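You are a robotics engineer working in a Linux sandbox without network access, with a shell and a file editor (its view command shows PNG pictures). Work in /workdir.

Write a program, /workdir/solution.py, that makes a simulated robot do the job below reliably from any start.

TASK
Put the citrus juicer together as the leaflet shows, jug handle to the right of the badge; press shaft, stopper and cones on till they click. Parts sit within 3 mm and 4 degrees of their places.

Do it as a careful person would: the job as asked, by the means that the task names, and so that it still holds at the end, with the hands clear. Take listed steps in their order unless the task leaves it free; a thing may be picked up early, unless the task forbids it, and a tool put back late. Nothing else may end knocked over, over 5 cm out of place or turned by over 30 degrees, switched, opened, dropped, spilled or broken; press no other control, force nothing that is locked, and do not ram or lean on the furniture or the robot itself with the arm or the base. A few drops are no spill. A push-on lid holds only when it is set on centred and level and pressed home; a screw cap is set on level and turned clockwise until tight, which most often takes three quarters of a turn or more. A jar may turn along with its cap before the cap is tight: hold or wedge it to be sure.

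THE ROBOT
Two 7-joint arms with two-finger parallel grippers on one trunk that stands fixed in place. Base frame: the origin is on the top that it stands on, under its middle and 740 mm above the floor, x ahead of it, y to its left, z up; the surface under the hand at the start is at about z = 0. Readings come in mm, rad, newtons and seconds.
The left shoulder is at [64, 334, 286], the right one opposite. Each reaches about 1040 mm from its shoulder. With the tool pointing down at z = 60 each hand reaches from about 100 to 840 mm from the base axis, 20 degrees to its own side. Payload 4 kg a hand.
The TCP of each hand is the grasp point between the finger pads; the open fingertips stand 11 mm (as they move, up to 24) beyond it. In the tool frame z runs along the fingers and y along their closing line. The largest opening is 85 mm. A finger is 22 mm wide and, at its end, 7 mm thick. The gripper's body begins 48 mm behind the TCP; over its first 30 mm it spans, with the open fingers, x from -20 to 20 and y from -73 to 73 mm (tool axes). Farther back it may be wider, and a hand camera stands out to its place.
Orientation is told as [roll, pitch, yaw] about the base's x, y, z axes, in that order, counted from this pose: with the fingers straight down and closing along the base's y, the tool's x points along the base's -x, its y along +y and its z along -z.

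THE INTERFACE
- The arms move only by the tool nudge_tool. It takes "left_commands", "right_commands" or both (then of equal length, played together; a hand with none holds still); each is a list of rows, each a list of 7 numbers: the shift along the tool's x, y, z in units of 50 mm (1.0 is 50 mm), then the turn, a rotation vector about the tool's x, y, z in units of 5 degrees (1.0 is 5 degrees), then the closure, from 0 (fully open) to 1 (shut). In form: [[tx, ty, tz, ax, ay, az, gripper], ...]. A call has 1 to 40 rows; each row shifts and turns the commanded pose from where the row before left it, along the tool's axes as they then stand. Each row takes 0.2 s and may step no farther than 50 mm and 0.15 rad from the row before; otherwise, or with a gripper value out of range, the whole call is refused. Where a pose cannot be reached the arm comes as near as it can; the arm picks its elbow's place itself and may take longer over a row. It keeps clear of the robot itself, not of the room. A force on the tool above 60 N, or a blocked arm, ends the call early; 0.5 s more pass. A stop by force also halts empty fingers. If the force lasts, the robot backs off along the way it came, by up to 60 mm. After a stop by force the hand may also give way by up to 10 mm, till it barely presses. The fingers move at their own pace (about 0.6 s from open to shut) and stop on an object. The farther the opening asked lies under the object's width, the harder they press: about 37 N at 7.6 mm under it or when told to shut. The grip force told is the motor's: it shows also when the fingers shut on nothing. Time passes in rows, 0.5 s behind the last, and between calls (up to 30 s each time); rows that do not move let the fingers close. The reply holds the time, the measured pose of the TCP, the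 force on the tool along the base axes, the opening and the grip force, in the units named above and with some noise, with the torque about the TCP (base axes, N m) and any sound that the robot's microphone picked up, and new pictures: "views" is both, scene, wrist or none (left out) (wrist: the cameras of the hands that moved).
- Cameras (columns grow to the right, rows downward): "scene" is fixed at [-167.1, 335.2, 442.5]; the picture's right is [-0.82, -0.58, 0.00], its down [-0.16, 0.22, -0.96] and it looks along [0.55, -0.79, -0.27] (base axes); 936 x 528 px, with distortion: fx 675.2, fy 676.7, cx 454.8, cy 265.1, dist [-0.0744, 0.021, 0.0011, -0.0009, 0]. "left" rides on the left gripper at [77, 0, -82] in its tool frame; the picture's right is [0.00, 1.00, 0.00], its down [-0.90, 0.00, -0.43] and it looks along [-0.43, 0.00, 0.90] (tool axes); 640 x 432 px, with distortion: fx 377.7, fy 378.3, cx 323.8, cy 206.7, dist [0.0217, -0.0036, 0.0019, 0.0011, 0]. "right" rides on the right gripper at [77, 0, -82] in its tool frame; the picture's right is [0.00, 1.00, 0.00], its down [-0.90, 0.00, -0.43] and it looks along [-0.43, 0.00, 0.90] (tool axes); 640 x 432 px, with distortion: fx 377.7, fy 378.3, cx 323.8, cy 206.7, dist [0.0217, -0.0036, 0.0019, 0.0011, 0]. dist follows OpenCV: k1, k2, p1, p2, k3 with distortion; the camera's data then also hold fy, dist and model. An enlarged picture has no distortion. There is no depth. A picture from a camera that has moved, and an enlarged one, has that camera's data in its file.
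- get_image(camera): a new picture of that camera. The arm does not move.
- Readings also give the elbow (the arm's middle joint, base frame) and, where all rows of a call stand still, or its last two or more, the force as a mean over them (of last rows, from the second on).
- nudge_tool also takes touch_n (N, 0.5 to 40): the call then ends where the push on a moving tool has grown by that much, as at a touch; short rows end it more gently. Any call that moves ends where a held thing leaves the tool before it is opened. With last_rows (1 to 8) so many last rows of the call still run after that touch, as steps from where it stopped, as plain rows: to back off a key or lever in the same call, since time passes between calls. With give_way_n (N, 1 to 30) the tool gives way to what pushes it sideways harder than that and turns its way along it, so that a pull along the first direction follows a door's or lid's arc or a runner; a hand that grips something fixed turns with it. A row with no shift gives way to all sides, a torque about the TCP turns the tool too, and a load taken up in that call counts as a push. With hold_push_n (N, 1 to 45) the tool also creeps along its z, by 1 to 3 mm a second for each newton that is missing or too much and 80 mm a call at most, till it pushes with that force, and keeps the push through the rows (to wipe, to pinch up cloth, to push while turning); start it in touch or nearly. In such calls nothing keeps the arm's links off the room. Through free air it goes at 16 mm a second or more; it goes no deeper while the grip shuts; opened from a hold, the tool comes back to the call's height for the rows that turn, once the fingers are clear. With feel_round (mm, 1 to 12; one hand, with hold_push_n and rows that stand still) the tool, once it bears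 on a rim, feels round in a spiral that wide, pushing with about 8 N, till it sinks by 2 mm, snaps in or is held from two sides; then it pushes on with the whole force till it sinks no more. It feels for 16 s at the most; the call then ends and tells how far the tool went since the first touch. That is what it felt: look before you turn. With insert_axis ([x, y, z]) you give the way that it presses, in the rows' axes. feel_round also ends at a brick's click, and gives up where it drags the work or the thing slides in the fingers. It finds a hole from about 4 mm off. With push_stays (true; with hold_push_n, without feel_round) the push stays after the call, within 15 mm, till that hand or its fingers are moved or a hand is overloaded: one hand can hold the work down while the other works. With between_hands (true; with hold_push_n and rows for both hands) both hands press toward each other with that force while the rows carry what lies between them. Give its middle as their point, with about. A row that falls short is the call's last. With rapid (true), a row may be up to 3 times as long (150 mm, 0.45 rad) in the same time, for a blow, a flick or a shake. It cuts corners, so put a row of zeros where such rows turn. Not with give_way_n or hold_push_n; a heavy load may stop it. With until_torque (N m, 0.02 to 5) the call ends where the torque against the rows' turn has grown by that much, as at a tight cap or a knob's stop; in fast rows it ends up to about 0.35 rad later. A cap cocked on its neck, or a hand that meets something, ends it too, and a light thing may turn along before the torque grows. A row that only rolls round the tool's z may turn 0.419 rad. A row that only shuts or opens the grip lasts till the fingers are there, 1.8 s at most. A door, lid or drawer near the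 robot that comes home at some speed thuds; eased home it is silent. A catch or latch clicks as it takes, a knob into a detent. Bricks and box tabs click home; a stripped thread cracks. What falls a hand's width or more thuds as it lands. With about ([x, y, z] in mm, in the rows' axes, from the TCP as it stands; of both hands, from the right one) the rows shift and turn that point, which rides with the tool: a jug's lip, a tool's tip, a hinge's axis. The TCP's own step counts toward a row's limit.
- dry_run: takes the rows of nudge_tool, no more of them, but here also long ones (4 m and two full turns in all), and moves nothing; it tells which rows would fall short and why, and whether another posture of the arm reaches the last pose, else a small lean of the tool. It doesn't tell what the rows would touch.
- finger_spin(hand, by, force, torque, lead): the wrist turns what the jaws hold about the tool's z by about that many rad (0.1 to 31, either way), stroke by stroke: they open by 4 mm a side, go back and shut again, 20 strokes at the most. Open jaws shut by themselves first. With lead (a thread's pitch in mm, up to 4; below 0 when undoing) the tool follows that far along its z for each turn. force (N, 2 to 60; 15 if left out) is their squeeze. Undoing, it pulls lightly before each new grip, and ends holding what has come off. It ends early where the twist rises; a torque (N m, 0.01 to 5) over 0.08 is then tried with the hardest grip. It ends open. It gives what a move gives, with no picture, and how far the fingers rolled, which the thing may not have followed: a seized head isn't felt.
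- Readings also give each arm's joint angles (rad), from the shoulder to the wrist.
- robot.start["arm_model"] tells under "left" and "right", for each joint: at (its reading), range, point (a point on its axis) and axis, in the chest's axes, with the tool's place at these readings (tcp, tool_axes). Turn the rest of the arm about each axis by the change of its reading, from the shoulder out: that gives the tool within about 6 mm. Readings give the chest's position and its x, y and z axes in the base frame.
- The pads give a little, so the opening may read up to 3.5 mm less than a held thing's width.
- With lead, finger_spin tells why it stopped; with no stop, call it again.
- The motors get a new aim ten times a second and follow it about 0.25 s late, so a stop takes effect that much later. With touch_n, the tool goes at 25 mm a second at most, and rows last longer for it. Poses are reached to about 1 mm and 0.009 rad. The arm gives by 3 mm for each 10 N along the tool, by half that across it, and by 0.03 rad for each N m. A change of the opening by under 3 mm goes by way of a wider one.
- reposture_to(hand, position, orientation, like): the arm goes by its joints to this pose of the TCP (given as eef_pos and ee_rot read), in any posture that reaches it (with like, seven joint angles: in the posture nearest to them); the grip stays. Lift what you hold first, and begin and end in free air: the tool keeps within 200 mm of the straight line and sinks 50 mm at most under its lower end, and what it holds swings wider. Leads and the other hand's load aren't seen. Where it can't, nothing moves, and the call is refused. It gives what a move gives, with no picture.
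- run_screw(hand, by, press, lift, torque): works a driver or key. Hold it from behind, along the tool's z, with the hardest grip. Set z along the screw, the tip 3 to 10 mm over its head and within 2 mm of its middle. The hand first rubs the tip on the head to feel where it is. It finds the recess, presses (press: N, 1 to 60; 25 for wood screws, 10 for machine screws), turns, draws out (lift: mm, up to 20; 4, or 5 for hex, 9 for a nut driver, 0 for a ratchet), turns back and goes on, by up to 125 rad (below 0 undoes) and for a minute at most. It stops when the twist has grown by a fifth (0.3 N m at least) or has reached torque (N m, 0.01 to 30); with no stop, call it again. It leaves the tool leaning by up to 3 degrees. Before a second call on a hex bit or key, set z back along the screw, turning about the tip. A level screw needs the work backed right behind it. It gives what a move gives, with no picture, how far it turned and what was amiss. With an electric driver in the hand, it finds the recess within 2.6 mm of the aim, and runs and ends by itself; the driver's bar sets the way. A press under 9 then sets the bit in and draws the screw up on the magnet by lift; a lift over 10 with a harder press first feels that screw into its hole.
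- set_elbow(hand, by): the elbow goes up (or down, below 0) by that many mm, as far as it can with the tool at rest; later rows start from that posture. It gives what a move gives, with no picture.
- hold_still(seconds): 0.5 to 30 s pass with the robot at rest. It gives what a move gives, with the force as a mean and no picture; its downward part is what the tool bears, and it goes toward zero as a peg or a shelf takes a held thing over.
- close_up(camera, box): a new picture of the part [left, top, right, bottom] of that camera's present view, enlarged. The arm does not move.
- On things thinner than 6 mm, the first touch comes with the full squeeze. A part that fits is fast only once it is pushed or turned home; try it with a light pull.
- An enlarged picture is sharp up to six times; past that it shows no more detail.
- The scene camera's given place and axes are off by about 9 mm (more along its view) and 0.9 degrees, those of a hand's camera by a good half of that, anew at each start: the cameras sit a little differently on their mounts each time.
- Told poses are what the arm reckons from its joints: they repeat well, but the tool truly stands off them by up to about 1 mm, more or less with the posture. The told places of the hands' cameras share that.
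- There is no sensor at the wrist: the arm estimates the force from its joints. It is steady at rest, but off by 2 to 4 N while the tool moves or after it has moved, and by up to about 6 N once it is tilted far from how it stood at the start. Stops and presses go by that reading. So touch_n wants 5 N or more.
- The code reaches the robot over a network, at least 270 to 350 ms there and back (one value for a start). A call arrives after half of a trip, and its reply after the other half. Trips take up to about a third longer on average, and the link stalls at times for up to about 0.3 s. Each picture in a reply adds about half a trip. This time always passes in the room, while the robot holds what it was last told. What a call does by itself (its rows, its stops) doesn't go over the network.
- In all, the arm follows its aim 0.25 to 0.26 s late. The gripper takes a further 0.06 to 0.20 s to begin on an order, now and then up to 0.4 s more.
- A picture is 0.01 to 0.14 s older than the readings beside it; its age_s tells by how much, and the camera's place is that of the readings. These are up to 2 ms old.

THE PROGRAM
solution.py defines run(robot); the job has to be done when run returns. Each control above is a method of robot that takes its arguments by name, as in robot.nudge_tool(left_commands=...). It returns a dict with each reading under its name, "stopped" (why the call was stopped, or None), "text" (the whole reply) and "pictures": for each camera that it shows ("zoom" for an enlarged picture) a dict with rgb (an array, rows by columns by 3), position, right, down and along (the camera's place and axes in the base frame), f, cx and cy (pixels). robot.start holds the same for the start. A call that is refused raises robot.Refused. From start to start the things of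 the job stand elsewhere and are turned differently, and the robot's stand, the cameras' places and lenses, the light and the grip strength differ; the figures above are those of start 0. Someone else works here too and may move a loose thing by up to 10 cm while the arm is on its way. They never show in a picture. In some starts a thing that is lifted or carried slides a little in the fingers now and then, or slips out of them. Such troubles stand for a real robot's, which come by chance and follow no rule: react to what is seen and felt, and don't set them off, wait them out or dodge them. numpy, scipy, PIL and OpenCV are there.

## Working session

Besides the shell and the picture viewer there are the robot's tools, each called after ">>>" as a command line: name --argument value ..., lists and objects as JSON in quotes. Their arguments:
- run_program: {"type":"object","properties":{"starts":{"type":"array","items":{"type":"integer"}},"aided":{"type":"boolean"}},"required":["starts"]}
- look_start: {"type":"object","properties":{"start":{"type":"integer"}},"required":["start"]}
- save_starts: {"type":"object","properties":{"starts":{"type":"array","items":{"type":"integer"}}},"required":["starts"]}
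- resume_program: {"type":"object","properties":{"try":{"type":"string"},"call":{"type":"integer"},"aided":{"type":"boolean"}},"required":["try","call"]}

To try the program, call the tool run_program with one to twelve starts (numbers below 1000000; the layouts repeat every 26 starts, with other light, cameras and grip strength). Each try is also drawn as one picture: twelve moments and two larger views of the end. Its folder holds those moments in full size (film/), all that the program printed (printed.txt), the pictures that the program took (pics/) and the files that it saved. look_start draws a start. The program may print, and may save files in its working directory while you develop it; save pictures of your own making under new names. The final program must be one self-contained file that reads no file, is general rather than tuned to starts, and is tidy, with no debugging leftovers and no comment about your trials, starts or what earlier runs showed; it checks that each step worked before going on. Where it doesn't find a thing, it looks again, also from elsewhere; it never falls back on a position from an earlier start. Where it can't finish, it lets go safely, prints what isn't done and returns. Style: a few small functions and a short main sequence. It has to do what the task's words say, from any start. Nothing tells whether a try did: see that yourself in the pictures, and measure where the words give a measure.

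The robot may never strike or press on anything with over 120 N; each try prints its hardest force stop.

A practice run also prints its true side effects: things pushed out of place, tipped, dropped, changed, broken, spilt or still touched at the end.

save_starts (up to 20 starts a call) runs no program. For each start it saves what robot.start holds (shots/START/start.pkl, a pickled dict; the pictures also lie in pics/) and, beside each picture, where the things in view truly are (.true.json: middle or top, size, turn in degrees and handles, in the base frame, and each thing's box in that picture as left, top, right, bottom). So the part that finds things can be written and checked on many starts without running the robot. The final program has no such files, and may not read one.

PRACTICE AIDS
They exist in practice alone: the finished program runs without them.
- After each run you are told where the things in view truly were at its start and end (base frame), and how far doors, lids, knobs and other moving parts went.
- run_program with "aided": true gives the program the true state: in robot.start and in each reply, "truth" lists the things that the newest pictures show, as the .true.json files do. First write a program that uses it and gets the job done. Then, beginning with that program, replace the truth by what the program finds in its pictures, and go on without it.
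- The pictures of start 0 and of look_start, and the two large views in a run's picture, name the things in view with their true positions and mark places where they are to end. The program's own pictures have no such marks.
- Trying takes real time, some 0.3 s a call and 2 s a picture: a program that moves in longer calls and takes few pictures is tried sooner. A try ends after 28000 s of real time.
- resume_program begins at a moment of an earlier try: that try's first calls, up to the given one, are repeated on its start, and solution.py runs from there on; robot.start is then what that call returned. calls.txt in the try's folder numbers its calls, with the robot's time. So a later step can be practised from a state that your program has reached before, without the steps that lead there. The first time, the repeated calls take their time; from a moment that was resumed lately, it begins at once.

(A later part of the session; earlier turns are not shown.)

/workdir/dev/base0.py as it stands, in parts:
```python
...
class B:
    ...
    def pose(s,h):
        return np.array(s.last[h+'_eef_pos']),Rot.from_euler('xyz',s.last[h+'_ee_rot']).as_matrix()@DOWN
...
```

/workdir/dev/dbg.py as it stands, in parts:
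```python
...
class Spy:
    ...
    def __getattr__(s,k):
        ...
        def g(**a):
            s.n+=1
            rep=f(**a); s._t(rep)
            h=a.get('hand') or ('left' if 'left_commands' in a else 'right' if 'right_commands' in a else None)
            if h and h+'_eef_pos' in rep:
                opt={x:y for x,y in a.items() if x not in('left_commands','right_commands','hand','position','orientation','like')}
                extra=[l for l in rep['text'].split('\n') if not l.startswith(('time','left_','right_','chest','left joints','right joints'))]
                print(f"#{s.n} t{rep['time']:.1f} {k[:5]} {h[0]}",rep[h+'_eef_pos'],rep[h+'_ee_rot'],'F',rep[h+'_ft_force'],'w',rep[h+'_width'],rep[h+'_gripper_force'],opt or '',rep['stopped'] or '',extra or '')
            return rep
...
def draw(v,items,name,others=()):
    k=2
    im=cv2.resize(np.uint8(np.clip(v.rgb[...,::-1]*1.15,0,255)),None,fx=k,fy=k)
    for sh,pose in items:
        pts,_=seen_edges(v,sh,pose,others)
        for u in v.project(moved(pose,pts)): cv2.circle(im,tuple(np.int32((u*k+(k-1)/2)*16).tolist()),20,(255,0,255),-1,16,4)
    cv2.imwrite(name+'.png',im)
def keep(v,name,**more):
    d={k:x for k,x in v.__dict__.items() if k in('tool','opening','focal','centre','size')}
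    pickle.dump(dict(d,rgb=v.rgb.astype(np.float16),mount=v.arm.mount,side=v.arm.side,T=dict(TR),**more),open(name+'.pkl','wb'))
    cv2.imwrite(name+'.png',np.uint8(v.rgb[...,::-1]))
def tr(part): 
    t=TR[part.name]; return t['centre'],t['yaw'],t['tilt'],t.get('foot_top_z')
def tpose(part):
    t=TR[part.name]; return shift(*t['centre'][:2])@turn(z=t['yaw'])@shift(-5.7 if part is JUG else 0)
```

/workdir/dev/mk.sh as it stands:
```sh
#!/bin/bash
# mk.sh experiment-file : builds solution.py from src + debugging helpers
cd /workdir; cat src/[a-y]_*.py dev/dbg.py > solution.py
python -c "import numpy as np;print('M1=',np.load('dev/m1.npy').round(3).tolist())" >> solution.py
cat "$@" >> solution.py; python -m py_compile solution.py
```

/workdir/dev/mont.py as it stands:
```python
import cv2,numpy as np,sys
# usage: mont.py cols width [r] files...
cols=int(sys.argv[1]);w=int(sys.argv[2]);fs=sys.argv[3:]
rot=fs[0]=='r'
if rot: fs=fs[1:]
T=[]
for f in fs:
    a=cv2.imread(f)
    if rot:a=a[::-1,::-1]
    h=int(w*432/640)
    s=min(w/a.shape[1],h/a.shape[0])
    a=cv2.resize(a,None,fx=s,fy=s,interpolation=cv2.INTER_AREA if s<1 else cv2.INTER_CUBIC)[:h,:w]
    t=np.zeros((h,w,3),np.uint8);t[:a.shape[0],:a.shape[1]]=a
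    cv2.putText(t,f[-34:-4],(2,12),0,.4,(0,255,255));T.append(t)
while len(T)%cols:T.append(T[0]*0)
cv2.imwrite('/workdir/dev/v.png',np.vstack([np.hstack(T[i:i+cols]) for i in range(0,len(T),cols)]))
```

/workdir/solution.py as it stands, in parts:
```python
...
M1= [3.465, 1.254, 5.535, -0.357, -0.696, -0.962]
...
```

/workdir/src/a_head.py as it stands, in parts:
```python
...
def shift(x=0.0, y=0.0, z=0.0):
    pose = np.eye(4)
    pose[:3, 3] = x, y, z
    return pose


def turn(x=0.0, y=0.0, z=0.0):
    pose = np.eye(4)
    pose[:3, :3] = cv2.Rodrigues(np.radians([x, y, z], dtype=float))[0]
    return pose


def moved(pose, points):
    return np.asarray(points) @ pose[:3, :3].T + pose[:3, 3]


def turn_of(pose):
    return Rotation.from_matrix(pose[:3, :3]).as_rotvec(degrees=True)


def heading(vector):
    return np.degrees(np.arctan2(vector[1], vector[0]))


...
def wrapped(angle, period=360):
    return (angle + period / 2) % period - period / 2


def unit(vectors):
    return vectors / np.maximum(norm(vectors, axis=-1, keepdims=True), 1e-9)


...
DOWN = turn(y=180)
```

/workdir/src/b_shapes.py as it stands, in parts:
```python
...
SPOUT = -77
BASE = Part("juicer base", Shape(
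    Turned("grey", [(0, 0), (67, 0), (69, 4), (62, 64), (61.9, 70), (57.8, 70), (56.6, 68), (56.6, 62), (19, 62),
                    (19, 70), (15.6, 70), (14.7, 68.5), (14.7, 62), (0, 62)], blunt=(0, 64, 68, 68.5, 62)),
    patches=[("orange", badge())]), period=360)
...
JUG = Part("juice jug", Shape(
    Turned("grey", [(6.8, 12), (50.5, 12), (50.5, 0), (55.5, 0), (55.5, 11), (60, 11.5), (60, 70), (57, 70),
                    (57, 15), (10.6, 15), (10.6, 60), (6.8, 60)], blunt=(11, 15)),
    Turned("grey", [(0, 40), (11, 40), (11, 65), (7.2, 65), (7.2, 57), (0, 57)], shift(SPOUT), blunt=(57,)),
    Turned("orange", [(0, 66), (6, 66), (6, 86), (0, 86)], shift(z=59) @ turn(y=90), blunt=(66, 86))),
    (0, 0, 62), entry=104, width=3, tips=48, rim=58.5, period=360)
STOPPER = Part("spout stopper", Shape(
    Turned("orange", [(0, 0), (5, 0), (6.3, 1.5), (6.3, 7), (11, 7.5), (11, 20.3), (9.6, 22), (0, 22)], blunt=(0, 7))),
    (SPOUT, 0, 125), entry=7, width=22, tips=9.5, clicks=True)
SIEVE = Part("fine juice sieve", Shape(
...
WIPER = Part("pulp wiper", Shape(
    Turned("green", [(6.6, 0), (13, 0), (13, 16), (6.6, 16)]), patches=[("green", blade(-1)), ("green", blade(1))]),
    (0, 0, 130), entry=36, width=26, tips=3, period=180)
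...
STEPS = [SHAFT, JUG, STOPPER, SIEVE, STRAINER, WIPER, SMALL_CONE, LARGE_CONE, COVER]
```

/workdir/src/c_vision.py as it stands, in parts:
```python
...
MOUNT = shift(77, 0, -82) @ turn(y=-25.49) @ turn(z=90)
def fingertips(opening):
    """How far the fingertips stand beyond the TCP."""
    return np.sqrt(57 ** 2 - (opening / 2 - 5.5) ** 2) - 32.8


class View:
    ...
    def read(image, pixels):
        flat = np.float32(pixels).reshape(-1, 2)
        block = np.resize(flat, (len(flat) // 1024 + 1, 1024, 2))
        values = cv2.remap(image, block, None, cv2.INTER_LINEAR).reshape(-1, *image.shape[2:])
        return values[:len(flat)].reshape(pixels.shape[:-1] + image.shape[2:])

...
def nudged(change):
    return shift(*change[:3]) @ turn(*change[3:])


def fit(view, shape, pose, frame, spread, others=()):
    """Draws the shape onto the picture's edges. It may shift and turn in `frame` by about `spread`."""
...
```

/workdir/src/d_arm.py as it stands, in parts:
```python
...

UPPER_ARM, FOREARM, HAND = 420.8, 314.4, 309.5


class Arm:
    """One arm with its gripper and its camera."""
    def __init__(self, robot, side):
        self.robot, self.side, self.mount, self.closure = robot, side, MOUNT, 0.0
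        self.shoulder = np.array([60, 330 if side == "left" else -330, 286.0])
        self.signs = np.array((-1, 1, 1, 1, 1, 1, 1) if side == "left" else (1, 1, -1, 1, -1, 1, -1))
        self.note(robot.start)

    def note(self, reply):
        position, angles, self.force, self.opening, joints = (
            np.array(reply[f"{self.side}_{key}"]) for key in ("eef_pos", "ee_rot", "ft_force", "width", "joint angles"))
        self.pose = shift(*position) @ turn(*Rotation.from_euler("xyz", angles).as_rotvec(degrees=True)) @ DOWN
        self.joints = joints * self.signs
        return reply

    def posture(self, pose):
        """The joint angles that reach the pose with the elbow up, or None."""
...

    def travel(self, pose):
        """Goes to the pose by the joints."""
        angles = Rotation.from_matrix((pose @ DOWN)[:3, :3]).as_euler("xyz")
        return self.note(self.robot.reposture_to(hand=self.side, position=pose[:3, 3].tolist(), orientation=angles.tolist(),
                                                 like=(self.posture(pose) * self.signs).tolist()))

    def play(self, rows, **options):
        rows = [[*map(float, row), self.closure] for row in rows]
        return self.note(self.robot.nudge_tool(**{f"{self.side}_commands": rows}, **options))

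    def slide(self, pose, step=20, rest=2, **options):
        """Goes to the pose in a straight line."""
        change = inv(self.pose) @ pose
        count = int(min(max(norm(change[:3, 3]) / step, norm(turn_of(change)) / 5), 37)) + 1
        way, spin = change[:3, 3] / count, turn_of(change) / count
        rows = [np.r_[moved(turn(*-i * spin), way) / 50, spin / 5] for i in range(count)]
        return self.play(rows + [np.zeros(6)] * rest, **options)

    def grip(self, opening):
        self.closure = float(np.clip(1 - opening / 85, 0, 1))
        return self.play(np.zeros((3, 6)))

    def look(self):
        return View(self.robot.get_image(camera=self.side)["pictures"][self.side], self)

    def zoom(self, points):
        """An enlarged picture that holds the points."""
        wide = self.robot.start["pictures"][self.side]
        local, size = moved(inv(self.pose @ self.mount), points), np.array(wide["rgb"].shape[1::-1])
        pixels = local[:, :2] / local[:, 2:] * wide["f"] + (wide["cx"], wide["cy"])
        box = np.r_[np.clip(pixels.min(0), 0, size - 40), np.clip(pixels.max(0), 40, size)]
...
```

```bash
cd /workdir && python - <<'EOF'
s=open('src/d_arm.py').read()
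s=s.replace('''        self.note(robot.start)

''','''        self.note(robot.start)
        self.aim = self.pose

''')
a=s.index('    def travel'); b=s.index('    def grip')
s=s[:a]+'''    def travel(self, pose):
        """Goes to the pose by the joints."""
        angles = Rotation.from_matrix((pose @ DOWN)[:3, :3]).as_euler("xyz")
        reply = self.note(self.robot.reposture_to(hand=self.side, position=pose[:3, 3].tolist(), orientation=angles.tolist(),
                                                  like=(self.posture(pose) * self.signs).tolist()))
        self.aim = self.pose
        return reply

    def play(self, rows, **options):
        """Plays the rows and keeps track of the pose that the motors aim at, which a push holds the tool back from."""
        commands = [[*map(float, row / np.repeat((50, 5), 3)), self.closure] for row in rows]
        reply = self.note(self.robot.nudge_tool(**{f"{self.side}_commands": commands}, **options))
        for row in rows:
            self.aim = self.aim @ nudged(row)
        lag = inv(self.aim) @ self.pose
        if reply["stopped"] or options or norm(lag[:3, 3]) > 3:
            give = GIVE * self.force[2] * (self.force[2] > 5)
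            on_line = norm(lag[:2, 3]) < 1.2 and norm(turn_of(lag)) < 1
            self.aim = (self.aim @ shift(z=lag[2, 3]) if on_line else self.pose) @ shift(z=give)
        return reply

    def slide(self, pose, step=20, rest=2, **options):
        """Goes to the pose in a straight line."""
        change = inv(self.aim) @ pose
        count = int(min(max(norm(change[:3, 3]) / step, norm(turn_of(change)) / 5), 37)) + 1
        way, spin = change[:3, 3] / count, turn_of(change) / count
        rows = [np.r_[moved(turn(*-i * spin), way), spin] for i in range(count)]
        return self.play(rows + [np.zeros(6)] * rest, **options)

'''+s[b:]
s=s.replace('HAND = 420.8, 314.4, 309.5\n','HAND = 420.8, 314.4, 309.5\nGIVE = 0.33     # mm that the tool yields along its axis to each newton\n')
open('src/d_arm.py','w').write(s)
s=open('src/b_shapes.py').read()
s=s.replace('entry=104, width=3, tips=48, rim=58.5, period=360','entry=104, width=21, tips=40, period=360').replace('(SPOUT, 0, 125)','(SPOUT, 0, 120)')
open('src/b_shapes.py','w').write(s)
s=open('dev/dbg.py').read()
s=s.replace("rep['stopped'] or '',extra or '')","[e.replace('the force on the tool changed by as much as was asked; the commanded pose now lies on the row\\'s line, as far along as the tool got','TOUCH') for e in extra] or '')")
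open('dev/dbg.py','w').write(s)
EOF
cat > dev/e2.py <<'EOF'
def aim(point,yaw,dist,tilt=0):
    return shift(*point)@turn(z=yaw)@DOWN@turn(y=tilt)@shift(*-moved(MOUNT,(0,0,dist)))
def box(part,pose,m=4):
    r=part.shape.radius+m+(28 if part in(JUG,WIPER) else 0); a=np.arange(12)*np.pi/6
    return moved(pose,np.r_[[[r*np.cos(x),r*np.sin(x),z] for x in a for z in(0,part.shape.top)]])
def locate(arm,part,name,p=None,sp=None,others=()):
    if p is None: p=tpose(part)
    az=heading(p[:3,3]-arm.shoulder)
    for dy,d in product((180,120,240,60,-60,30),(240,200)):
        P=aim(moved(p,(0,0,part.shape.top)),az+dy,d)
        if arm.posture(P) is not None: break
    arm.travel(P)
    v=arm.zoom(box(part,p)); q,s=fit(v,part.shape,p,p,sp or (3,3,0,0,0,2 if part.period else 0),others); print(part.name,'fit',q[:3,3],turn_of(q),s,tr(part)); draw(v,[(part.shape,q)],name+'_d',others); keep(v,name,pose=q)
    return q,az+dy
def inhand(arm,part,H,name):
    p=arm.pose@H; v=arm.zoom(box(part,p)); q,s=fit(v,part.shape,v.tool@H,v.tool@shift(z=15),(2,1,2,3,3,3))
    H2=inv(v.tool)@q; D=H2@inv(H); print('  inhand',name,'d',H2[:3,3]-H[:3,3],turn_of(D),'%.2f'%s,q[:3,3],tr(part)); draw(v,[(part.shape,q)],name+'_d'); keep(v,name,pose=q,H=H)
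    return H2
def run(robot):
    robot=Spy(robot); arm=Arm(robot,'right'); L=Arm(robot,'left')
    m=np.array(M1); arm.mount=MOUNT@shift(*m[:3])@turn(*np.degrees(m[3:]/200))
    if L.pose[1,3]<400: L.travel(shift(250,500,440)@turn(z=180)@DOWN)
    B,az=locate(arm,BASE,'base'); done=[]
    for i,part in enumerate(STEPS):
        n=f'{i}'; print('=====',part.name)
        p,yaw=locate(arm,part,n+'a')
        if part is WIPER: yaw+=wrapped(heading(p[:,0])-yaw,180)
        if not part.period: p=shift(*p[:3,3])
        G=shift(*p[:3,3])@turn(z=yaw)@shift(0,part.rim,part.tips+fingertips(part.width))@DOWN
        arm.grip(part.width+20)
        arm.slide(shift(z=part.shape.top-part.tips+15)@G); arm.slide(G,step=5,touch_n=10)
        arm.grip(0); H=inv(arm.pose)@p
        v=arm.zoom(box(part,p)); p,s=fit(v,part.shape,p,p,(2,2,0,0,0,2 if part.period else 0)); H=inv(v.tool)@p; print('  closed',H[:3,3],s,tr(part)); keep(v,n+'b',pose=p); draw(v,[(part.shape,p)],n+'b_d')
        inhand(arm,part,H,n+'b2')
        arm.slide(shift(z=130)@G); inhand(arm,part,H,n+'c')
        S=B@shift(*part.seat)
        opts=[S@turn(z=a)@inv(H) for a in np.arange(0,360,part.period or 15)]
        if part.rim: opts=[o for o in opts if moved(inv(B),o[:3,3])[0]>-30]
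        T=min([o for o in opts if arm.posture(o) is not None],key=lambda o:abs(arm.posture(o)[6]-arm.joints[6]))
        U=arm.aim.copy(); U[2,3]=T[2,3]+part.entry+25; U[:2,3]=arm.shoulder[:2]+unit(U[:2,3]-arm.shoulder[:2])*np.clip(norm(U[:2,3]-arm.shoulder[:2]),200,550); arm.slide(U)
        arm.travel(shift(z=part.entry+25)@T); H2=inhand(arm,part,H,n+'d')
        if part.rim: T=T@H@inv(H2)
        print('  target',T[:3,3])
        arm.slide(shift(z=part.entry+8)@T)
        arm.slide(shift(z=-12)@T,step=4,rest=0,touch_n=8)
        inhand(arm,part,H,n+'e')
        if arm.pose[2,3]-T[2,3]>4: arm.play(np.zeros((5,6)),hold_push_n=25 if part.clicks else 10,feel_round=4)
        else: arm.play(np.zeros((5,6)),hold_push_n=25 if part.clicks else 8)
        inhand(arm,part,H,n+'f')
        arm.slide(arm.aim@shift(z=-GIVE*arm.force[2]))
        arm.grip(part.width+12)
        arm.slide(shift(z=70)@arm.aim)
        locate(arm,part,n+'g',T@H,(2,2,5,1,1,2 if part.period else 0),done[-1:])
        done.append((part.shape,S))
        U=arm.aim.copy(); U[2,3]=max(U[2,3],300); arm.slide(U)
EOF
dev/mk.sh dev/e2.py
```

```text
(no output)
```

>>> run_program --starts '[1]' --aided true

```text
start 1: the program ran to its end; ended at 400 s after 219 calls; force stops 0; side effects: none; picture: runs/011_start1/film.png
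truly, at the start (base frame, mm): juicer base middle [273.0, -177.0, 35.0], turned -115.0 degrees; juice jug middle [217.0, -454.0, 35.0], turned 96.0 degrees; fine juice sieve middle [250.0, 20.0, 14.0], turned 144.0 degrees; pulp strainer middle [457.0, 195.0, 17.0], turned -139.0 degrees; pulp wiper middle [434.0, -170.0, 8.0], turned -83.0 degrees; dust cover middle [438.0, -377.0, 37.0], turned -106.0 degrees; drive shaft middle [305.0, 211.0, 52.0], turned 130.0 degrees; spout stopper middle [461.0, 79.0, 11.0], turned 13.0 degrees; small reamer cone middle [423.0, -30.0, 20.0], turned -81.0 degrees; large reamer cone middle [479.0, -534.0, 27.0], turned -24.0 degrees; juicer leaflet middle [629.0, -160.0, 133.0], turned -90.0 degrees; press spindle middle [325.0, 335.0, 31.0], turned -90.0 degrees; spindle holder middle [325.0, 335.0, 15.0], turned -90.0 degrees
truly, at the end (base frame, mm): juicer base middle [273.0, -177.0, 35.0], turned -115.0 degrees; juice jug middle [217.0, -454.0, 35.0], turned 96.0 degrees; fine juice sieve middle [274.0, -178.0, 85.0], turned 119.0 degrees; pulp strainer middle [274.0, -178.0, 103.0], turned -162.0 degrees; pulp wiper middle [272.0, -177.0, 97.0], turned -115.0 degrees; dust cover middle [272.0, -177.0, 187.0], turned -60.0 degrees; drive shaft middle [272.0, -177.0, 114.0], turned 106.0 degrees; spout stopper middle [296.0, -45.0, 11.0], turned 16.0 degrees; small reamer cone middle [272.0, -177.0, 167.0], turned -90.0 degrees; large reamer cone middle [272.0, -177.0, 177.0], turned 42.0 degrees; wooden leg middle [300.0, 420.0, 30.0], turned -90.0 degrees; juicer leaflet middle [629.0, -160.0, 133.0], turned -90.0 degrees; press spindle middle [325.0, 335.0, 31.0], turned -90.0 degrees; thumb nut middle [235.0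, 415.0, 7.0], turned -90.0 degrees
 [0.0, 73.0])
#198 t365.9 nudge r [463.8, -380.2, 207.1] [0.002, -0.002, 3.014] F [-0.7, -0.2, 0.6] w 45.5 0.0  
#199 t368.2 nudge r [438.3, -376.0, 112.3] [0.002, -0.002, 3.014] F [0.0, -1.3, 1.3] w 46.0 0.1  
#200 t370.8 nudge r [438.9, -376.1, 81.7] [0.002, -0.002, 3.014] F [0.6, 0.4, 0.9] w 45.5 0.0 {'touch_n': 10} 
#201 t372.7 nudge r [439.0, -376.0, 81.8] [0.0, -0.002, 3.014] F [0.5, 0.7, 1.4] w 23.5 40.1  
  closed [ 0.04 -0.04 81.8 ] 0.6512820512820513 ([438.0, -377.0, 37.0], -106.0, 0, [0.0, 73.0])
  inhand 8b2 d [0.05 0.11 0.34] [-0.41  0.56 -0.  ] 0.67 [ 439.06 -376.11   -0.34] ([438.0, -377.0, 37.0], -106.0, 0, [0.0, 73.0])
#204 t376.4 nudge r [439.1, -376.0, 211.2] [0.002, -0.002, 3.014] F [-0.4, -0.2, 0.1] w 23.5 39.8  
  inhand 8c d [-0.12  0.37  1.54] [-0.86  0.77  0.04] 0.65 [ 438.9  -376.34  127.86] ([439.0, -377.0, 166.0], -106.0, 0, [129.0, 202.0])
#206 t379.1 nudge r [438.7, -376.0, 309.2] [0.0, -0.001, 3.016] F [0.2, -1.7, -1.2] w 23.5 39.5  
#207 t382.0 repos r [271.9, -174.9, 308.4] [-0.003, -0.002, -2.393] F [-1.4, -0.1, -1.0] w 23.2 40.3  
  inhand 8d d [0.07 0.14 1.76] [0.16 0.43 0.01] 0.70 [ 271.76 -174.82  224.84] ([272.0, -176.0, 263.0], -59.0, 0, [226.0, 299.0])
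  target [ 272.1  -175.47  236.8 ]
#209 t384.0 nudge r [272.3, -176.2, 291.9] [0.0, 0.004, -2.394] F [0.3, -0.4, 0.5] w 23.2 39.3  
#210 t388.5 nudge r [273.2, -175.4, 232.4] [0.0, 0.007, -2.395] F [0.8, -0.4, -0.1] w 23.2 40.1 {'touch_n': 8} ['stopped in row 17 (right hand): TOUCH']
  inhand 8e d [0.05 0.09 1.42] [0.19 0.13 0.  ] 0.75 [ 273.82 -174.94  149.18] ([274.0, -176.0, 187.0], -60.0, 1, [150.0, 224.0])
#212 t390.8 nudge r [273.6, -175.6, 232.0] [0.007, 0.004, -2.396] F [0.3, -0.8, 9.3] w 23.2 39.9 {'hold_push_n': 8} 
  inhand 8f d [0.02 0.22 1.78] [-0.08  0.34  0.02] 0.74 [ 274.43 -175.88  148.42] ([274.0, -177.0, 186.0], -60.0, 1, [149.0, 224.0])
#214 t392.8 nudge r [273.1, -176.0, 232.5] [0.007, 0.006, -2.396] F [1.4, 1.5, 2.5] w 23.2 39.5  
#215 t394.4 nudge r [273.0, -176.0, 231.4] [0.005, -0.003, -2.397] F [0.5, -1.3, 0.4] w 38.0 0.0  
#216 t396.4 nudge r [272.7, -176.1, 301.8] [0.005, 0.0, -2.395] F [0.4, -0.4, -1.6] w 38.0 0.1  
#217 t398.0 repos r [293.3, -159.6, 363.1] [0.004, 0.002, -2.513] F [-0.6, -0.6, -1.3] w 38.0 0.1  
dust cover fit [ 271.83 -174.48  152.46] [ 1.07 -0.25 49.99] 0.5555555555555556 ([272.0, -177.0, 187.0], -60.0, 5, [142.0, 231.0])
#219 t400.1 nudge r [293.1, -159.7, 362.7] [0.004, 0.0, -2.513] F [-0.6, -0.7, -0.7] w 38.0 0.1
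```

```bash
cd /workdir && awk '/===== spout/{exit} {print}' runs/011_start1/printed.txt | cut -c1-260
```

```text
#1 t5.8 repos l [249.8, 500.6, 439.7] [-0.002, -0.002, -3.136] F [0.7, -1.8, -0.8] w 85.2 0.1  
#2 t14.0 repos r [294.5, -161.6, 204.9] [0.0, 0.004, -2.515] F [-0.3, -1.4, 2.9] w 85.2 0.1  
juicer base fit [ 272.1  -175.45    0.  ] [  -0.   -0. -115.] 0.9180790960451978 ([273.0, -177.0, 35.0], -115.0, 0, [0.0, 70.0])
===== drive shaft
#4 t18.9 repos r [315.7, 234.6, 238.5] [-0.001, -0.001, -1.997] F [-0.2, -0.5, -1.7] w 85.2 0.2  
drive shaft fit [303.5  211.48   0.  ] [  0.   0. 130.] 0.9900497512437811 ([305.0, 211.0, 52.0], 130.0, 0, [0.0, 104.0])
#6 t21.4 nudge r [315.5, 234.7, 238.7] [-0.003, -0.001, -1.997] F [-0.2, -0.2, -1.0] w 32.0 0.1  
#7 t23.7 nudge r [303.6, 211.6, 143.6] [-0.001, -0.001, -1.998] F [1.5, -0.5, 1.6] w 32.0 0.1  
#8 t26.9 nudge r [303.9, 212.0, 97.8] [-0.001, -0.001, -1.998] F [-0.4, 0.8, 1.1] w 32.0 0.1 {'touch_n': 10} 
#9 t28.8 nudge r [303.9, 212.1, 98.0] [-0.001, -0.001, -1.998] F [-0.1, 0.8, 1.1] w 12.0 39.8  
  closed [-0.17  0.28 98.  ] 0.9788732394366197 ([305.0, 211.0, 52.0], 130.0, 0, [0.0, 104.0])
  inhand 0b2 d [ 0.04 -0.12  1.29] [0.18 0.78 0.  ] 1.00 [303.79 211.94  -1.29] ([305.0, 211.0, 52.0], 130.0, 0, [0.0, 104.0])
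#12 t32.5 nudge r [304.0, 211.9, 228.4] [-0.001, -0.001, -1.997] F [-1.5, 1.1, -1.0] w 12.0 39.8  
  inhand 0c d [-0.48 -0.09  0.95] [ 0.15  0.3  -0.  ] 1.00 [303.69 211.27 129.46] ([305.0, 211.0, 182.0], 130.0, 0, [130.0, 234.0])
#14 t34.9 nudge r [285.5, 171.8, 193.4] [-0.001, -0.001, -1.998] F [-0.8, 0.8, 1.4] w 12.0 40.1  
#15 t38.3 repos r [272.1, -175.7, 193.0] [-0.002, 0.002, -2.436] F [-0.3, 2.2, -0.8] w 12.0 39.4  
  inhand 0d d [-0.53 -0.1   1.51] [0.16 0.56 0.  ] 0.99 [ 271.82 -176.05   93.49] ([272.0, -177.0, 146.0], 105.0, 0, [94.0, 199.0])
  target [ 272.22 -175.23  160.  ]
#17 t40.3 nudge r [272.0, -175.5, 175.9] [0.0, -0.003, -2.435] F [0.5, -0.4, -0.2] w 12.0 40.0  
#18 t42.4 nudge r [272.7, -175.7, 160.5] [0.0, -0.003, -2.435] F [-0.6, -3.1, 2.5] w 12.0 39.9 {'touch_n': 8} ['heard: snap', 'stopped in row 7 (right hand): TOUCH']
  inhand 0e d [ 0.21 -0.13  1.19] [ 0.2   0.85 -0.  ] 0.98 [ 272.64 -175.9    61.31] ([273.0, -177.0, 114.0], 105.0, 0, [62.0, 166.0])
#20 t44.8 nudge r [272.7, -175.6, 160.5] [0.0, -0.003, -2.435] F [-4.1, -7.7, 23.4] w 12.0 39.9 {'hold_push_n': 25} 
  inhand 0f d [ 0.19 -0.19  1.18] [ 0.25  0.8  -0.  ] 0.97 [ 272.59 -175.86   61.32] ([273.0, -177.0, 114.0], 105.0, 0, [62.0, 166.0])
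#22 t46.8 nudge r [272.6, -175.6, 160.5] [0.002, -0.003, -2.435] F [0.8, -2.9, 3.9] w 12.0 40.1  
#23 t49.1 nudge r [272.6, -175.7, 160.5] [0.0, -0.002, -2.435] F [-0.7, 0.7, 0.9] w 24.5 0.0  
#24 t51.1 nudge r [272.3, -174.5, 230.3] [0.0, -0.002, -2.435] F [0.4, -0.4, -1.2] w 24.5 0.0  
#25 t52.9 repos r [293.3, -160.2, 300.9] [0.0, 0.004, -2.511] F [-1.0, 0.6, -2.2] w 24.5 0.0  
drive shaft fit [ 272.15 -175.51   60.9 ] [  0.6   -0.28 -25.  ] 1.0 ([273.0, -177.0, 114.0], 105.0, 0, [62.0, 166.0])
#27 t54.9 nudge r [293.2, -160.2, 300.6] [0.0, 0.004, -2.511] F [-0.2, 0.6, -1.3] w 24.5 0.0  
===== juice jug
#28 t59.3 repos r [237.9, -476.7, 204.2] [0.002, -0.002, 2.454] F [1.9, 1.0, 0.0] w 24.5 0.1  
juice jug fit [ 218.21 -459.66    0.  ] [ 0.  0. 97.] 0.9781021897810219 ([217.0, -454.0, 35.0], 96.0, 0, [0.0, 70.0])
#30 t61.9 nudge r [238.1, -476.6, 204.3] [0.002, -0.002, 2.456] F [-0.1, 1.3, 0.6] w 41.2 0.0  
#31 t64.2 nudge r [218.5, -459.3, 109.4] [-0.003, -0.002, 2.454] F [0.8, -1.6, -1.4] w 41.2 0.0  
#32 t69.3 nudge r [219.5, -460.3, 87.5] [-0.002, -0.004, 2.454] F [-1.7, 2.3, 0.5] w 41.2 0.0 {'touch_n': 10} ['right hand out of reach, approached as far as the arm can: row 6 (row 6: joint 4 at its end (1 is at the shoulder); short by 5.0 mm and 0.0 rad)']
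#33 t71.1 nudge r [219.6, -460.2, 87.4] [-0.002, -0.004, 2.452] F [-1.8, 2.6, 0.3] w 0.0 21.0  
  closed [-2.17  1.27 87.4 ] 0.8309859154929577 ([217.0, -454.0, 35.0], 96.0, 0, [0.0, 70.0])
  inhand 1b2 d [ 0.08 -0.11  0.54] [0.08 0.14 0.2 ] 0.82 [ 217.24 -459.42   -0.54] ([217.0, -454.0, 35.0], 96.0, 0, [0.0, 70.0])
#36 t74.8 nudge r [218.3, -459.2, 194.1] [-0.003, -0.004, 2.454] F [-0.6, 1.0, -1.8] w 0.0 21.5  
  inhand 1c d [-1.16 -0.2   1.07] [ 0.17 -1.12  0.28] 0.20 [ 215.04 -457.49  105.64] ([217.0, -454.0, 35.0], 96.0, 0, [0.0, 70.0])
#38 t77.7 nudge r [218.2, -459.2, 278.4] [-0.003, -0.004, 2.454] F [0.1, -0.1, -1.3] w 0.0 20.8  
#39 t85.5 repos r [270.3, -173.6, 278.1] [0.002, -0.002, -1.253] F [-0.1, -1.5, 1.5] w 0.0 21.3  
  inhand 1d d [-0.42 -0.54 -0.58] [ 0.31 -0.49  0.41] 0.31 [ 272.09 -175.85  191.28] ([217.0, -454.0, 35.0], 96.0, 0, [0.0, 70.0])
  target [ 270.4  -173.48  149.4 ]
#41 t87.7 nudge r [270.7, -173.6, 262.0] [-0.007, -0.002, -1.254] F [0.0, 1.2, 0.2] w 0.0 21.7  
#42 t92.5 nudge r [270.4, -174.0, 190.2] [-0.007, -0.004, -1.254] F [-0.6, -0.2, 1.1] w 0.0 21.2 {'touch_n': 8} ['stopped in row 20 (right hand): TOUCH']
  inhand 1e d [-0.21  1.08 -0.09] [-0.85  0.27 -0.79] 0.35 [ 272.93 -175.94  102.88] ([217.0, -454.0, 35.0], 96.0, 0, [0.0, 70.0])
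#44 t110.5 nudge r [265.7, -171.1, 190.0] [-0.009, -0.005, -1.253] F [-2.7, -0.9, 8.7] w 0.0 20.9 {'hold_push_n': 10, 'feel_round': 4} ['the right tool went since the first touch: [-4.5, 3.1, 0.0]']
  inhand 1f d [-0.41 -1.43  0.41] [ 1.2  -0.18  1.24] 0.44 [ 265.85 -174.19  102.2 ] ([217.0, -454.0, 35.0], 96.0, 0, [0.0, 70.0])
#46 t112.5 nudge r [266.7, -170.4, 190.3] [-0.007, -0.003, -1.253] F [0.4, -0.1, -1.7] w 0.0 21.1  
#47 t114.3 nudge r [266.6, -170.4, 190.3] [-0.007, -0.003, -1.253] F [1.1, 0.1, -0.6] w 32.8 0.1  
#48 t116.4 nudge r [266.5, -171.2, 259.7] [-0.007, -0.002, -1.253] F [0.3, -0.6, -0.2] w 32.8 0.1  
#49 t120.9 repos r [293.1, -160.0, 266.5] [0.002, 0.0, -2.508] F [-0.9, -0.6, -0.9] w 32.8 0.0  
juice jug fit [ 271.4  -177.46   60.12] [  -0.94   -0.56 -114.33] 0.4427860696517413 ([217.0, -454.0, 35.0], 96.0, 0, [0.0, 70.0])
#51 t123.2 nudge r [293.0, -159.8, 300.1] [0.002, 0.0, -2.506] F [-0.4, 0.4, -2.3] w 32.8 0.1  
```

View /workdir/runs/011_start1/film.png

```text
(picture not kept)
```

```bash
cd /workdir && awk '/===== spout/{p=1} p{print}' runs/011_start1/printed.txt | grep -E "=====|fit|closed|inhand .[cdf]|TOUCH|heard|hold_push|target|reach|left the" | cut -c1-230
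```

```text
===== spout stopper
spout stopper fit [459.56  80.31   0.  ] [ 0.  0. 13.] 1.0 ([461.0, 79.0, 11.0], 13.0, 0, [0.0, 22.0])
  closed [ 0.28  0.31 33.6 ] 1.0 ([461.0, 79.0, 11.0], 13.0, 0, [0.0, 22.0])
  inhand 2c d [-1.2  -0.17  1.51] [ 0.19 -0.27  0.01] 1.00 [458.65  79.09 129.48] ([460.0, 79.0, 141.0], 13.0, 0, [130.0, 152.0])
  inhand 2d d [-1.07 -0.12  1.26] [ 0.15 -0.36  0.01] 1.00 [ 303.48 -106.69  150.44] ([305.0, -107.0, 162.0], 3.0, 0, [151.0, 174.0])
  target [ 304.16 -105.51  153.6 ]
#68 t150.3 nudge r [304.1, -105.2, 113.5] [0.004, 0.0, -2.509] F [-0.6, 0.3, 2.5] w 22.0 39.8 {'hold_push_n': 25} 
  inhand 2f d [-1.16 -0.15  1.42] [ 0.23 -0.33  0.01] 1.00 [ 303.61 -105.92   78.48] ([305.0, -106.0, 91.0], 3.0, 0, [80.0, 102.0])
spout stopper fit [ 304.94 -106.51  121.56] [ -0.05   0.05 -10.  ] 0.3333333333333333 ([296.0, -45.0, 11.0], 16.0, 90, [-1.0, 23.0])
===== fine juice sieve
fine juice sieve fit [249.62  21.28   0.  ] [  0.   0. 144.] 0.9665551839464883 ([250.0, 21.0, 14.0], 144.0, 0, [0.0, 27.0])
  closed [ -0.18 -62.56  41.21] 0.589041095890411 ([252.0, 22.0, 14.0], 143.0, 0, [0.0, 27.0])
  inhand 3c d [ 0.94  0.91 -0.25] [-2.28 -0.52  0.81] 0.62 [249.82  21.88 130.13] ([252.0, 21.0, 143.0], 143.0, 0, [129.0, 157.0])
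  inhand 3d d [ 0.88 -0.57 -0.55] [-0.1   0.13  0.55] 0.56 [ 271.94 -175.17  191.09] ([274.0, -177.0, 203.0], 118.0, 1, [188.0, 218.0])
  target [ 310.13 -225.93  159.54]
#92 t188.5 nudge r [309.8, -225.3, 134.1] [-0.004, -0.002, -2.494] F [1.2, 0.7, 0.6] w 2.8 34.4 {'hold_push_n': 8} 
  inhand 3f d [ 0.45  0.55 -0.2 ] [-1.91 -1.18  0.64] 0.57 [ 272.48 -175.62   93.29] ([275.0, -177.0, 106.0], 118.0, 1, [92.0, 120.0])
fine juice sieve fit [ 272.18 -176.73  119.7 ] [  0.33   0.05 -24.46] 0.3964285714285714 ([275.0, -178.0, 86.0], 118.0, 0, [72.0, 99.0])
===== pulp strainer
pulp strainer fit [456.11 196.43   0.  ] [  -0.   -0. -139.] 0.993006993006993 ([457.0, 195.0, 17.0], -139.0, 0, [0.0, 34.0])
  closed [ -0.45 -56.78  45.81] 0.903448275862069 ([456.0, 195.0, 17.0], -138.0, 0, [0.0, 34.0])
  inhand 4c d [-0.19 -0.1   0.13] [ 0.2  -0.28 -0.03] 0.98 [455.4  195.55 128.72] ([457.0, 195.0, 146.0], -138.0, 0, [128.0, 163.0])
  inhand 4d d [0.19 0.15 2.58] [-0.08  0.08  0.1 ] 0.97 [ 272.25 -176.04  188.07] ([273.0, -177.0, 205.0], -163.0, 1, [187.0, 222.0])
  target [ 299.35 -225.29  175.2 ]
#116 t230.4 nudge r [299.1, -224.7, 150.8] [-0.005, -0.009, -2.647] F [0.7, -0.3, -0.3] w 2.0 33.6 {'hold_push_n': 8} 
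  inhand 4f d [0.07 0.17 2.72] [-0.11 -0.    0.04] 0.91 [ 271.52 -175.03  102.5 ] ([272.0, -176.0, 120.0], -163.0, 0, [102.0, 137.0])
pulp strainer fit [ 272.03 -175.5   127.68] [  0.28   0.09 -24.9 ] 0.4377224199288256 ([274.0, -178.0, 103.0], -163.0, 6, [78.0, 129.0])
===== pulp wiper
pulp wiper fit [ 433.62 -169.51    0.  ] [  0.     0.   -82.68] 0.9826589595375722 ([434.0, -170.0, 8.0], -83.0, 0, [0.0, 16.0])
  closed [-0.59  0.42 26.2 ] 0.9761904761904762 ([433.0, -170.0, 8.0], -83.0, 0, [0.0, 16.0])
  inhand 5c d [-1.13 -0.14  1.34] [0.52 0.65 0.2 ] 0.98 [ 433.03 -170.86  130.16] ([433.0, -171.0, 139.0], -83.0, 0, [131.0, 147.0])
  inhand 5d d [-1.04 -0.06  1.27] [-0.34  0.79  0.21] 0.98 [ 271.13 -176.41  189.34] ([272.0, -176.0, 198.0], -115.0, 0, [190.0, 207.0])
  target [ 272.03 -174.74  156.2 ]
#138 t268.1 nudge r [272.3, -174.6, 144.2] [-0.005, 0.002, -2.012] F [0.4, -0.3, -0.6] w 26.0 39.6 {'touch_n': 8} ['heard: pop']
#140 t270.4 nudge r [272.9, -174.7, 131.0] [-0.005, 0.002, -2.014] F [0.5, 1.2, 2.4] w 26.0 39.7 {'hold_push_n': 8} 
  inhand 5f d [-0.75  0.17  0.95] [-0.48 -0.16 -0.29] 0.76 [ 272.76 -176.06  103.85] ([273.0, -176.0, 113.0], -116.0, 0, [105.0, 121.0])
pulp wiper fit [ 271.85 -175.84  128.1 ] [   0.12    0.29 -115.84] 0.39072847682119205 ([273.0, -177.0, 97.0], -115.0, 5, [87.0, 108.0])
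===== small reamer cone
small reamer cone fit [422.66 -28.15   0.  ] [  0.   0. -81.] 0.9885714285714285 ([423.0, -30.0, 20.0], -81.0, 0, [0.0, 40.0])
  closed [-0.78  0.35 26.5 ] 0.8522727272727273 ([423.0, -29.0, 20.0], -81.0, 0, [0.0, 40.0])
  inhand 6c d [-0.81  0.04  1.46] [ 0.14 -0.12 -0.  ] 0.93 [421.76 -29.34 129.03] ([423.0, -30.0, 150.0], -81.0, 0, [130.0, 170.0])
  inhand 6d d [-0.29 -0.09  0.63] [ 0.3   0.01 -0.  ] 0.92 [ 271.57 -175.8   190.77] ([272.0, -176.0, 211.0], -91.0, 0, [191.0, 231.0])
  target [ 272.62 -174.93  172.5 ]
#162 t306.6 nudge r [273.0, -175.4, 174.0] [-0.007, -0.002, -2.623] F [1.5, 0.7, 1.7] w 42.0 39.5 {'touch_n': 8} ['heard: snap', 'stopped in row 9 (right hand): TOUCH']
#164 t308.9 nudge r [275.2, -172.8, 173.2] [-0.005, 0.008, -2.625] F [-0.7, -2.0, 25.4] w 42.0 39.7 {'hold_push_n': 25} 
  inhand 6f d [-0.93 -0.07  0.5 ] [ 0.1  -2.31  0.02] 0.93 [ 274.   -173.63  146.19] ([276.0, -174.0, 167.0], -91.0, 2, [145.0, 188.0])
small reamer cone fit [ 271.31 -175.23  147.68] [  0.21   0.15 -10.  ] 0.9714285714285714 ([272.0, -176.0, 167.0], -91.0, 0, [147.0, 187.0])
===== large reamer cone
large reamer cone fit [ 479.24 -533.2     0.  ] [  0.   0. -24.] 0.8611111111111112 ([479.0, -534.0, 27.0], -24.0, 0, [0.0, 53.0])
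  closed [-0.14  0.34 21.7 ] 0.6923076923076923 ([479.0, -534.0, 27.0], -24.0, 0, [0.0, 53.0])
  inhand 7c d [-0.31 -0.02  1.01] [-1.06  0.66 -0.  ] 0.78 [ 478.96 -532.94  127.89] ([479.0, -534.0, 156.0], -24.0, 0, [129.0, 182.0])
  inhand 7d d [-0.3  -0.    0.79] [-0.87 -0.2   0.02] 0.77 [ 271.48 -175.35  210.51] ([272.0, -176.0, 237.0], 41.0, 0, [211.0, 264.0])
  target [ 271.99 -175.2   170.7 ]
#186 t348.5 nudge r [271.9, -174.8, 172.2] [0.002, 0.002, -2.459] F [0.4, 1.1, 2.1] w 58.0 40.1 {'touch_n': 8} ['heard: snap', 'stopped in row 13 (right hand): TOUCH']
#188 t350.9 nudge r [274.1, -173.8, 170.5] [0.003, 0.011, -2.459] F [-1.3, -0.9, 23.1] w 58.0 40.0 {'hold_push_n': 25} 
  inhand 7f d [-0.71 -0.05 -0.6 ] [-0.51 -1.17  0.02] 0.74 [ 273.89 -174.43  149.39] ([275.0, -174.0, 176.0], 42.0, 2, [149.0, 204.0])
large reamer cone fit [ 271.85 -175.3   151.58] [ 0.09  0.79 65.  ] 0.8623853211009175 ([272.0, -177.0, 177.0], 42.0, 0, [150.0, 203.0])
===== dust cover
dust cover fit [ 438.45 -376.39    0.  ] [  -0.   -0. -106.] 0.613013698630137 ([438.0, -377.0, 37.0], -106.0, 0, [0.0, 73.0])
  closed [ 0.04 -0.04 81.8 ] 0.6512820512820513 ([438.0, -377.0, 37.0], -106.0, 0, [0.0, 73.0])
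  inhand 8c d [-0.12  0.37  1.54] [-0.86  0.77  0.04] 0.65 [ 438.9  -376.34  127.86] ([439.0, -377.0, 166.0], -106.0, 0, [129.0, 202.0])
  inhand 8d d [0.07 0.14 1.76] [0.16 0.43 0.01] 0.70 [ 271.76 -174.82  224.84] ([272.0, -176.0, 263.0], -59.0, 0, [226.0, 299.0])
  target [ 272.1  -175.47  236.8 ]
#210 t388.5 nudge r [273.2, -175.4, 232.4] [0.0, 0.007, -2.395] F [0.8, -0.4, -0.1] w 23.2 40.1 {'touch_n': 8} ['stopped in row 17 (right hand): TOUCH']
#212 t390.8 nudge r [273.6, -175.6, 232.0] [0.007, 0.004, -2.396] F [0.3, -0.8, 9.3] w 23.2 39.9 {'hold_push_n': 8} 
  inhand 8f d [0.02 0.22 1.78] [-0.08  0.34  0.02] 0.74 [ 274.43 -175.88  148.42] ([274.0, -177.0, 186.0], -60.0, 1, [149.0, 224.0])
dust cover fit [ 271.83 -174.48  152.46] [ 1.07 -0.25 49.99] 0.5555555555555556 ([272.0, -177.0, 187.0], -60.0, 5, [142.0, 231.0])
```

```bash
cd /workdir && python dev/mont.py 3 620 r runs/011_start1/{8a_d,8c_d,3c_d,4d_d,1a_d,7c_d,6c_d,2c_d,5c_d}.png
```

```text
(no output)
```

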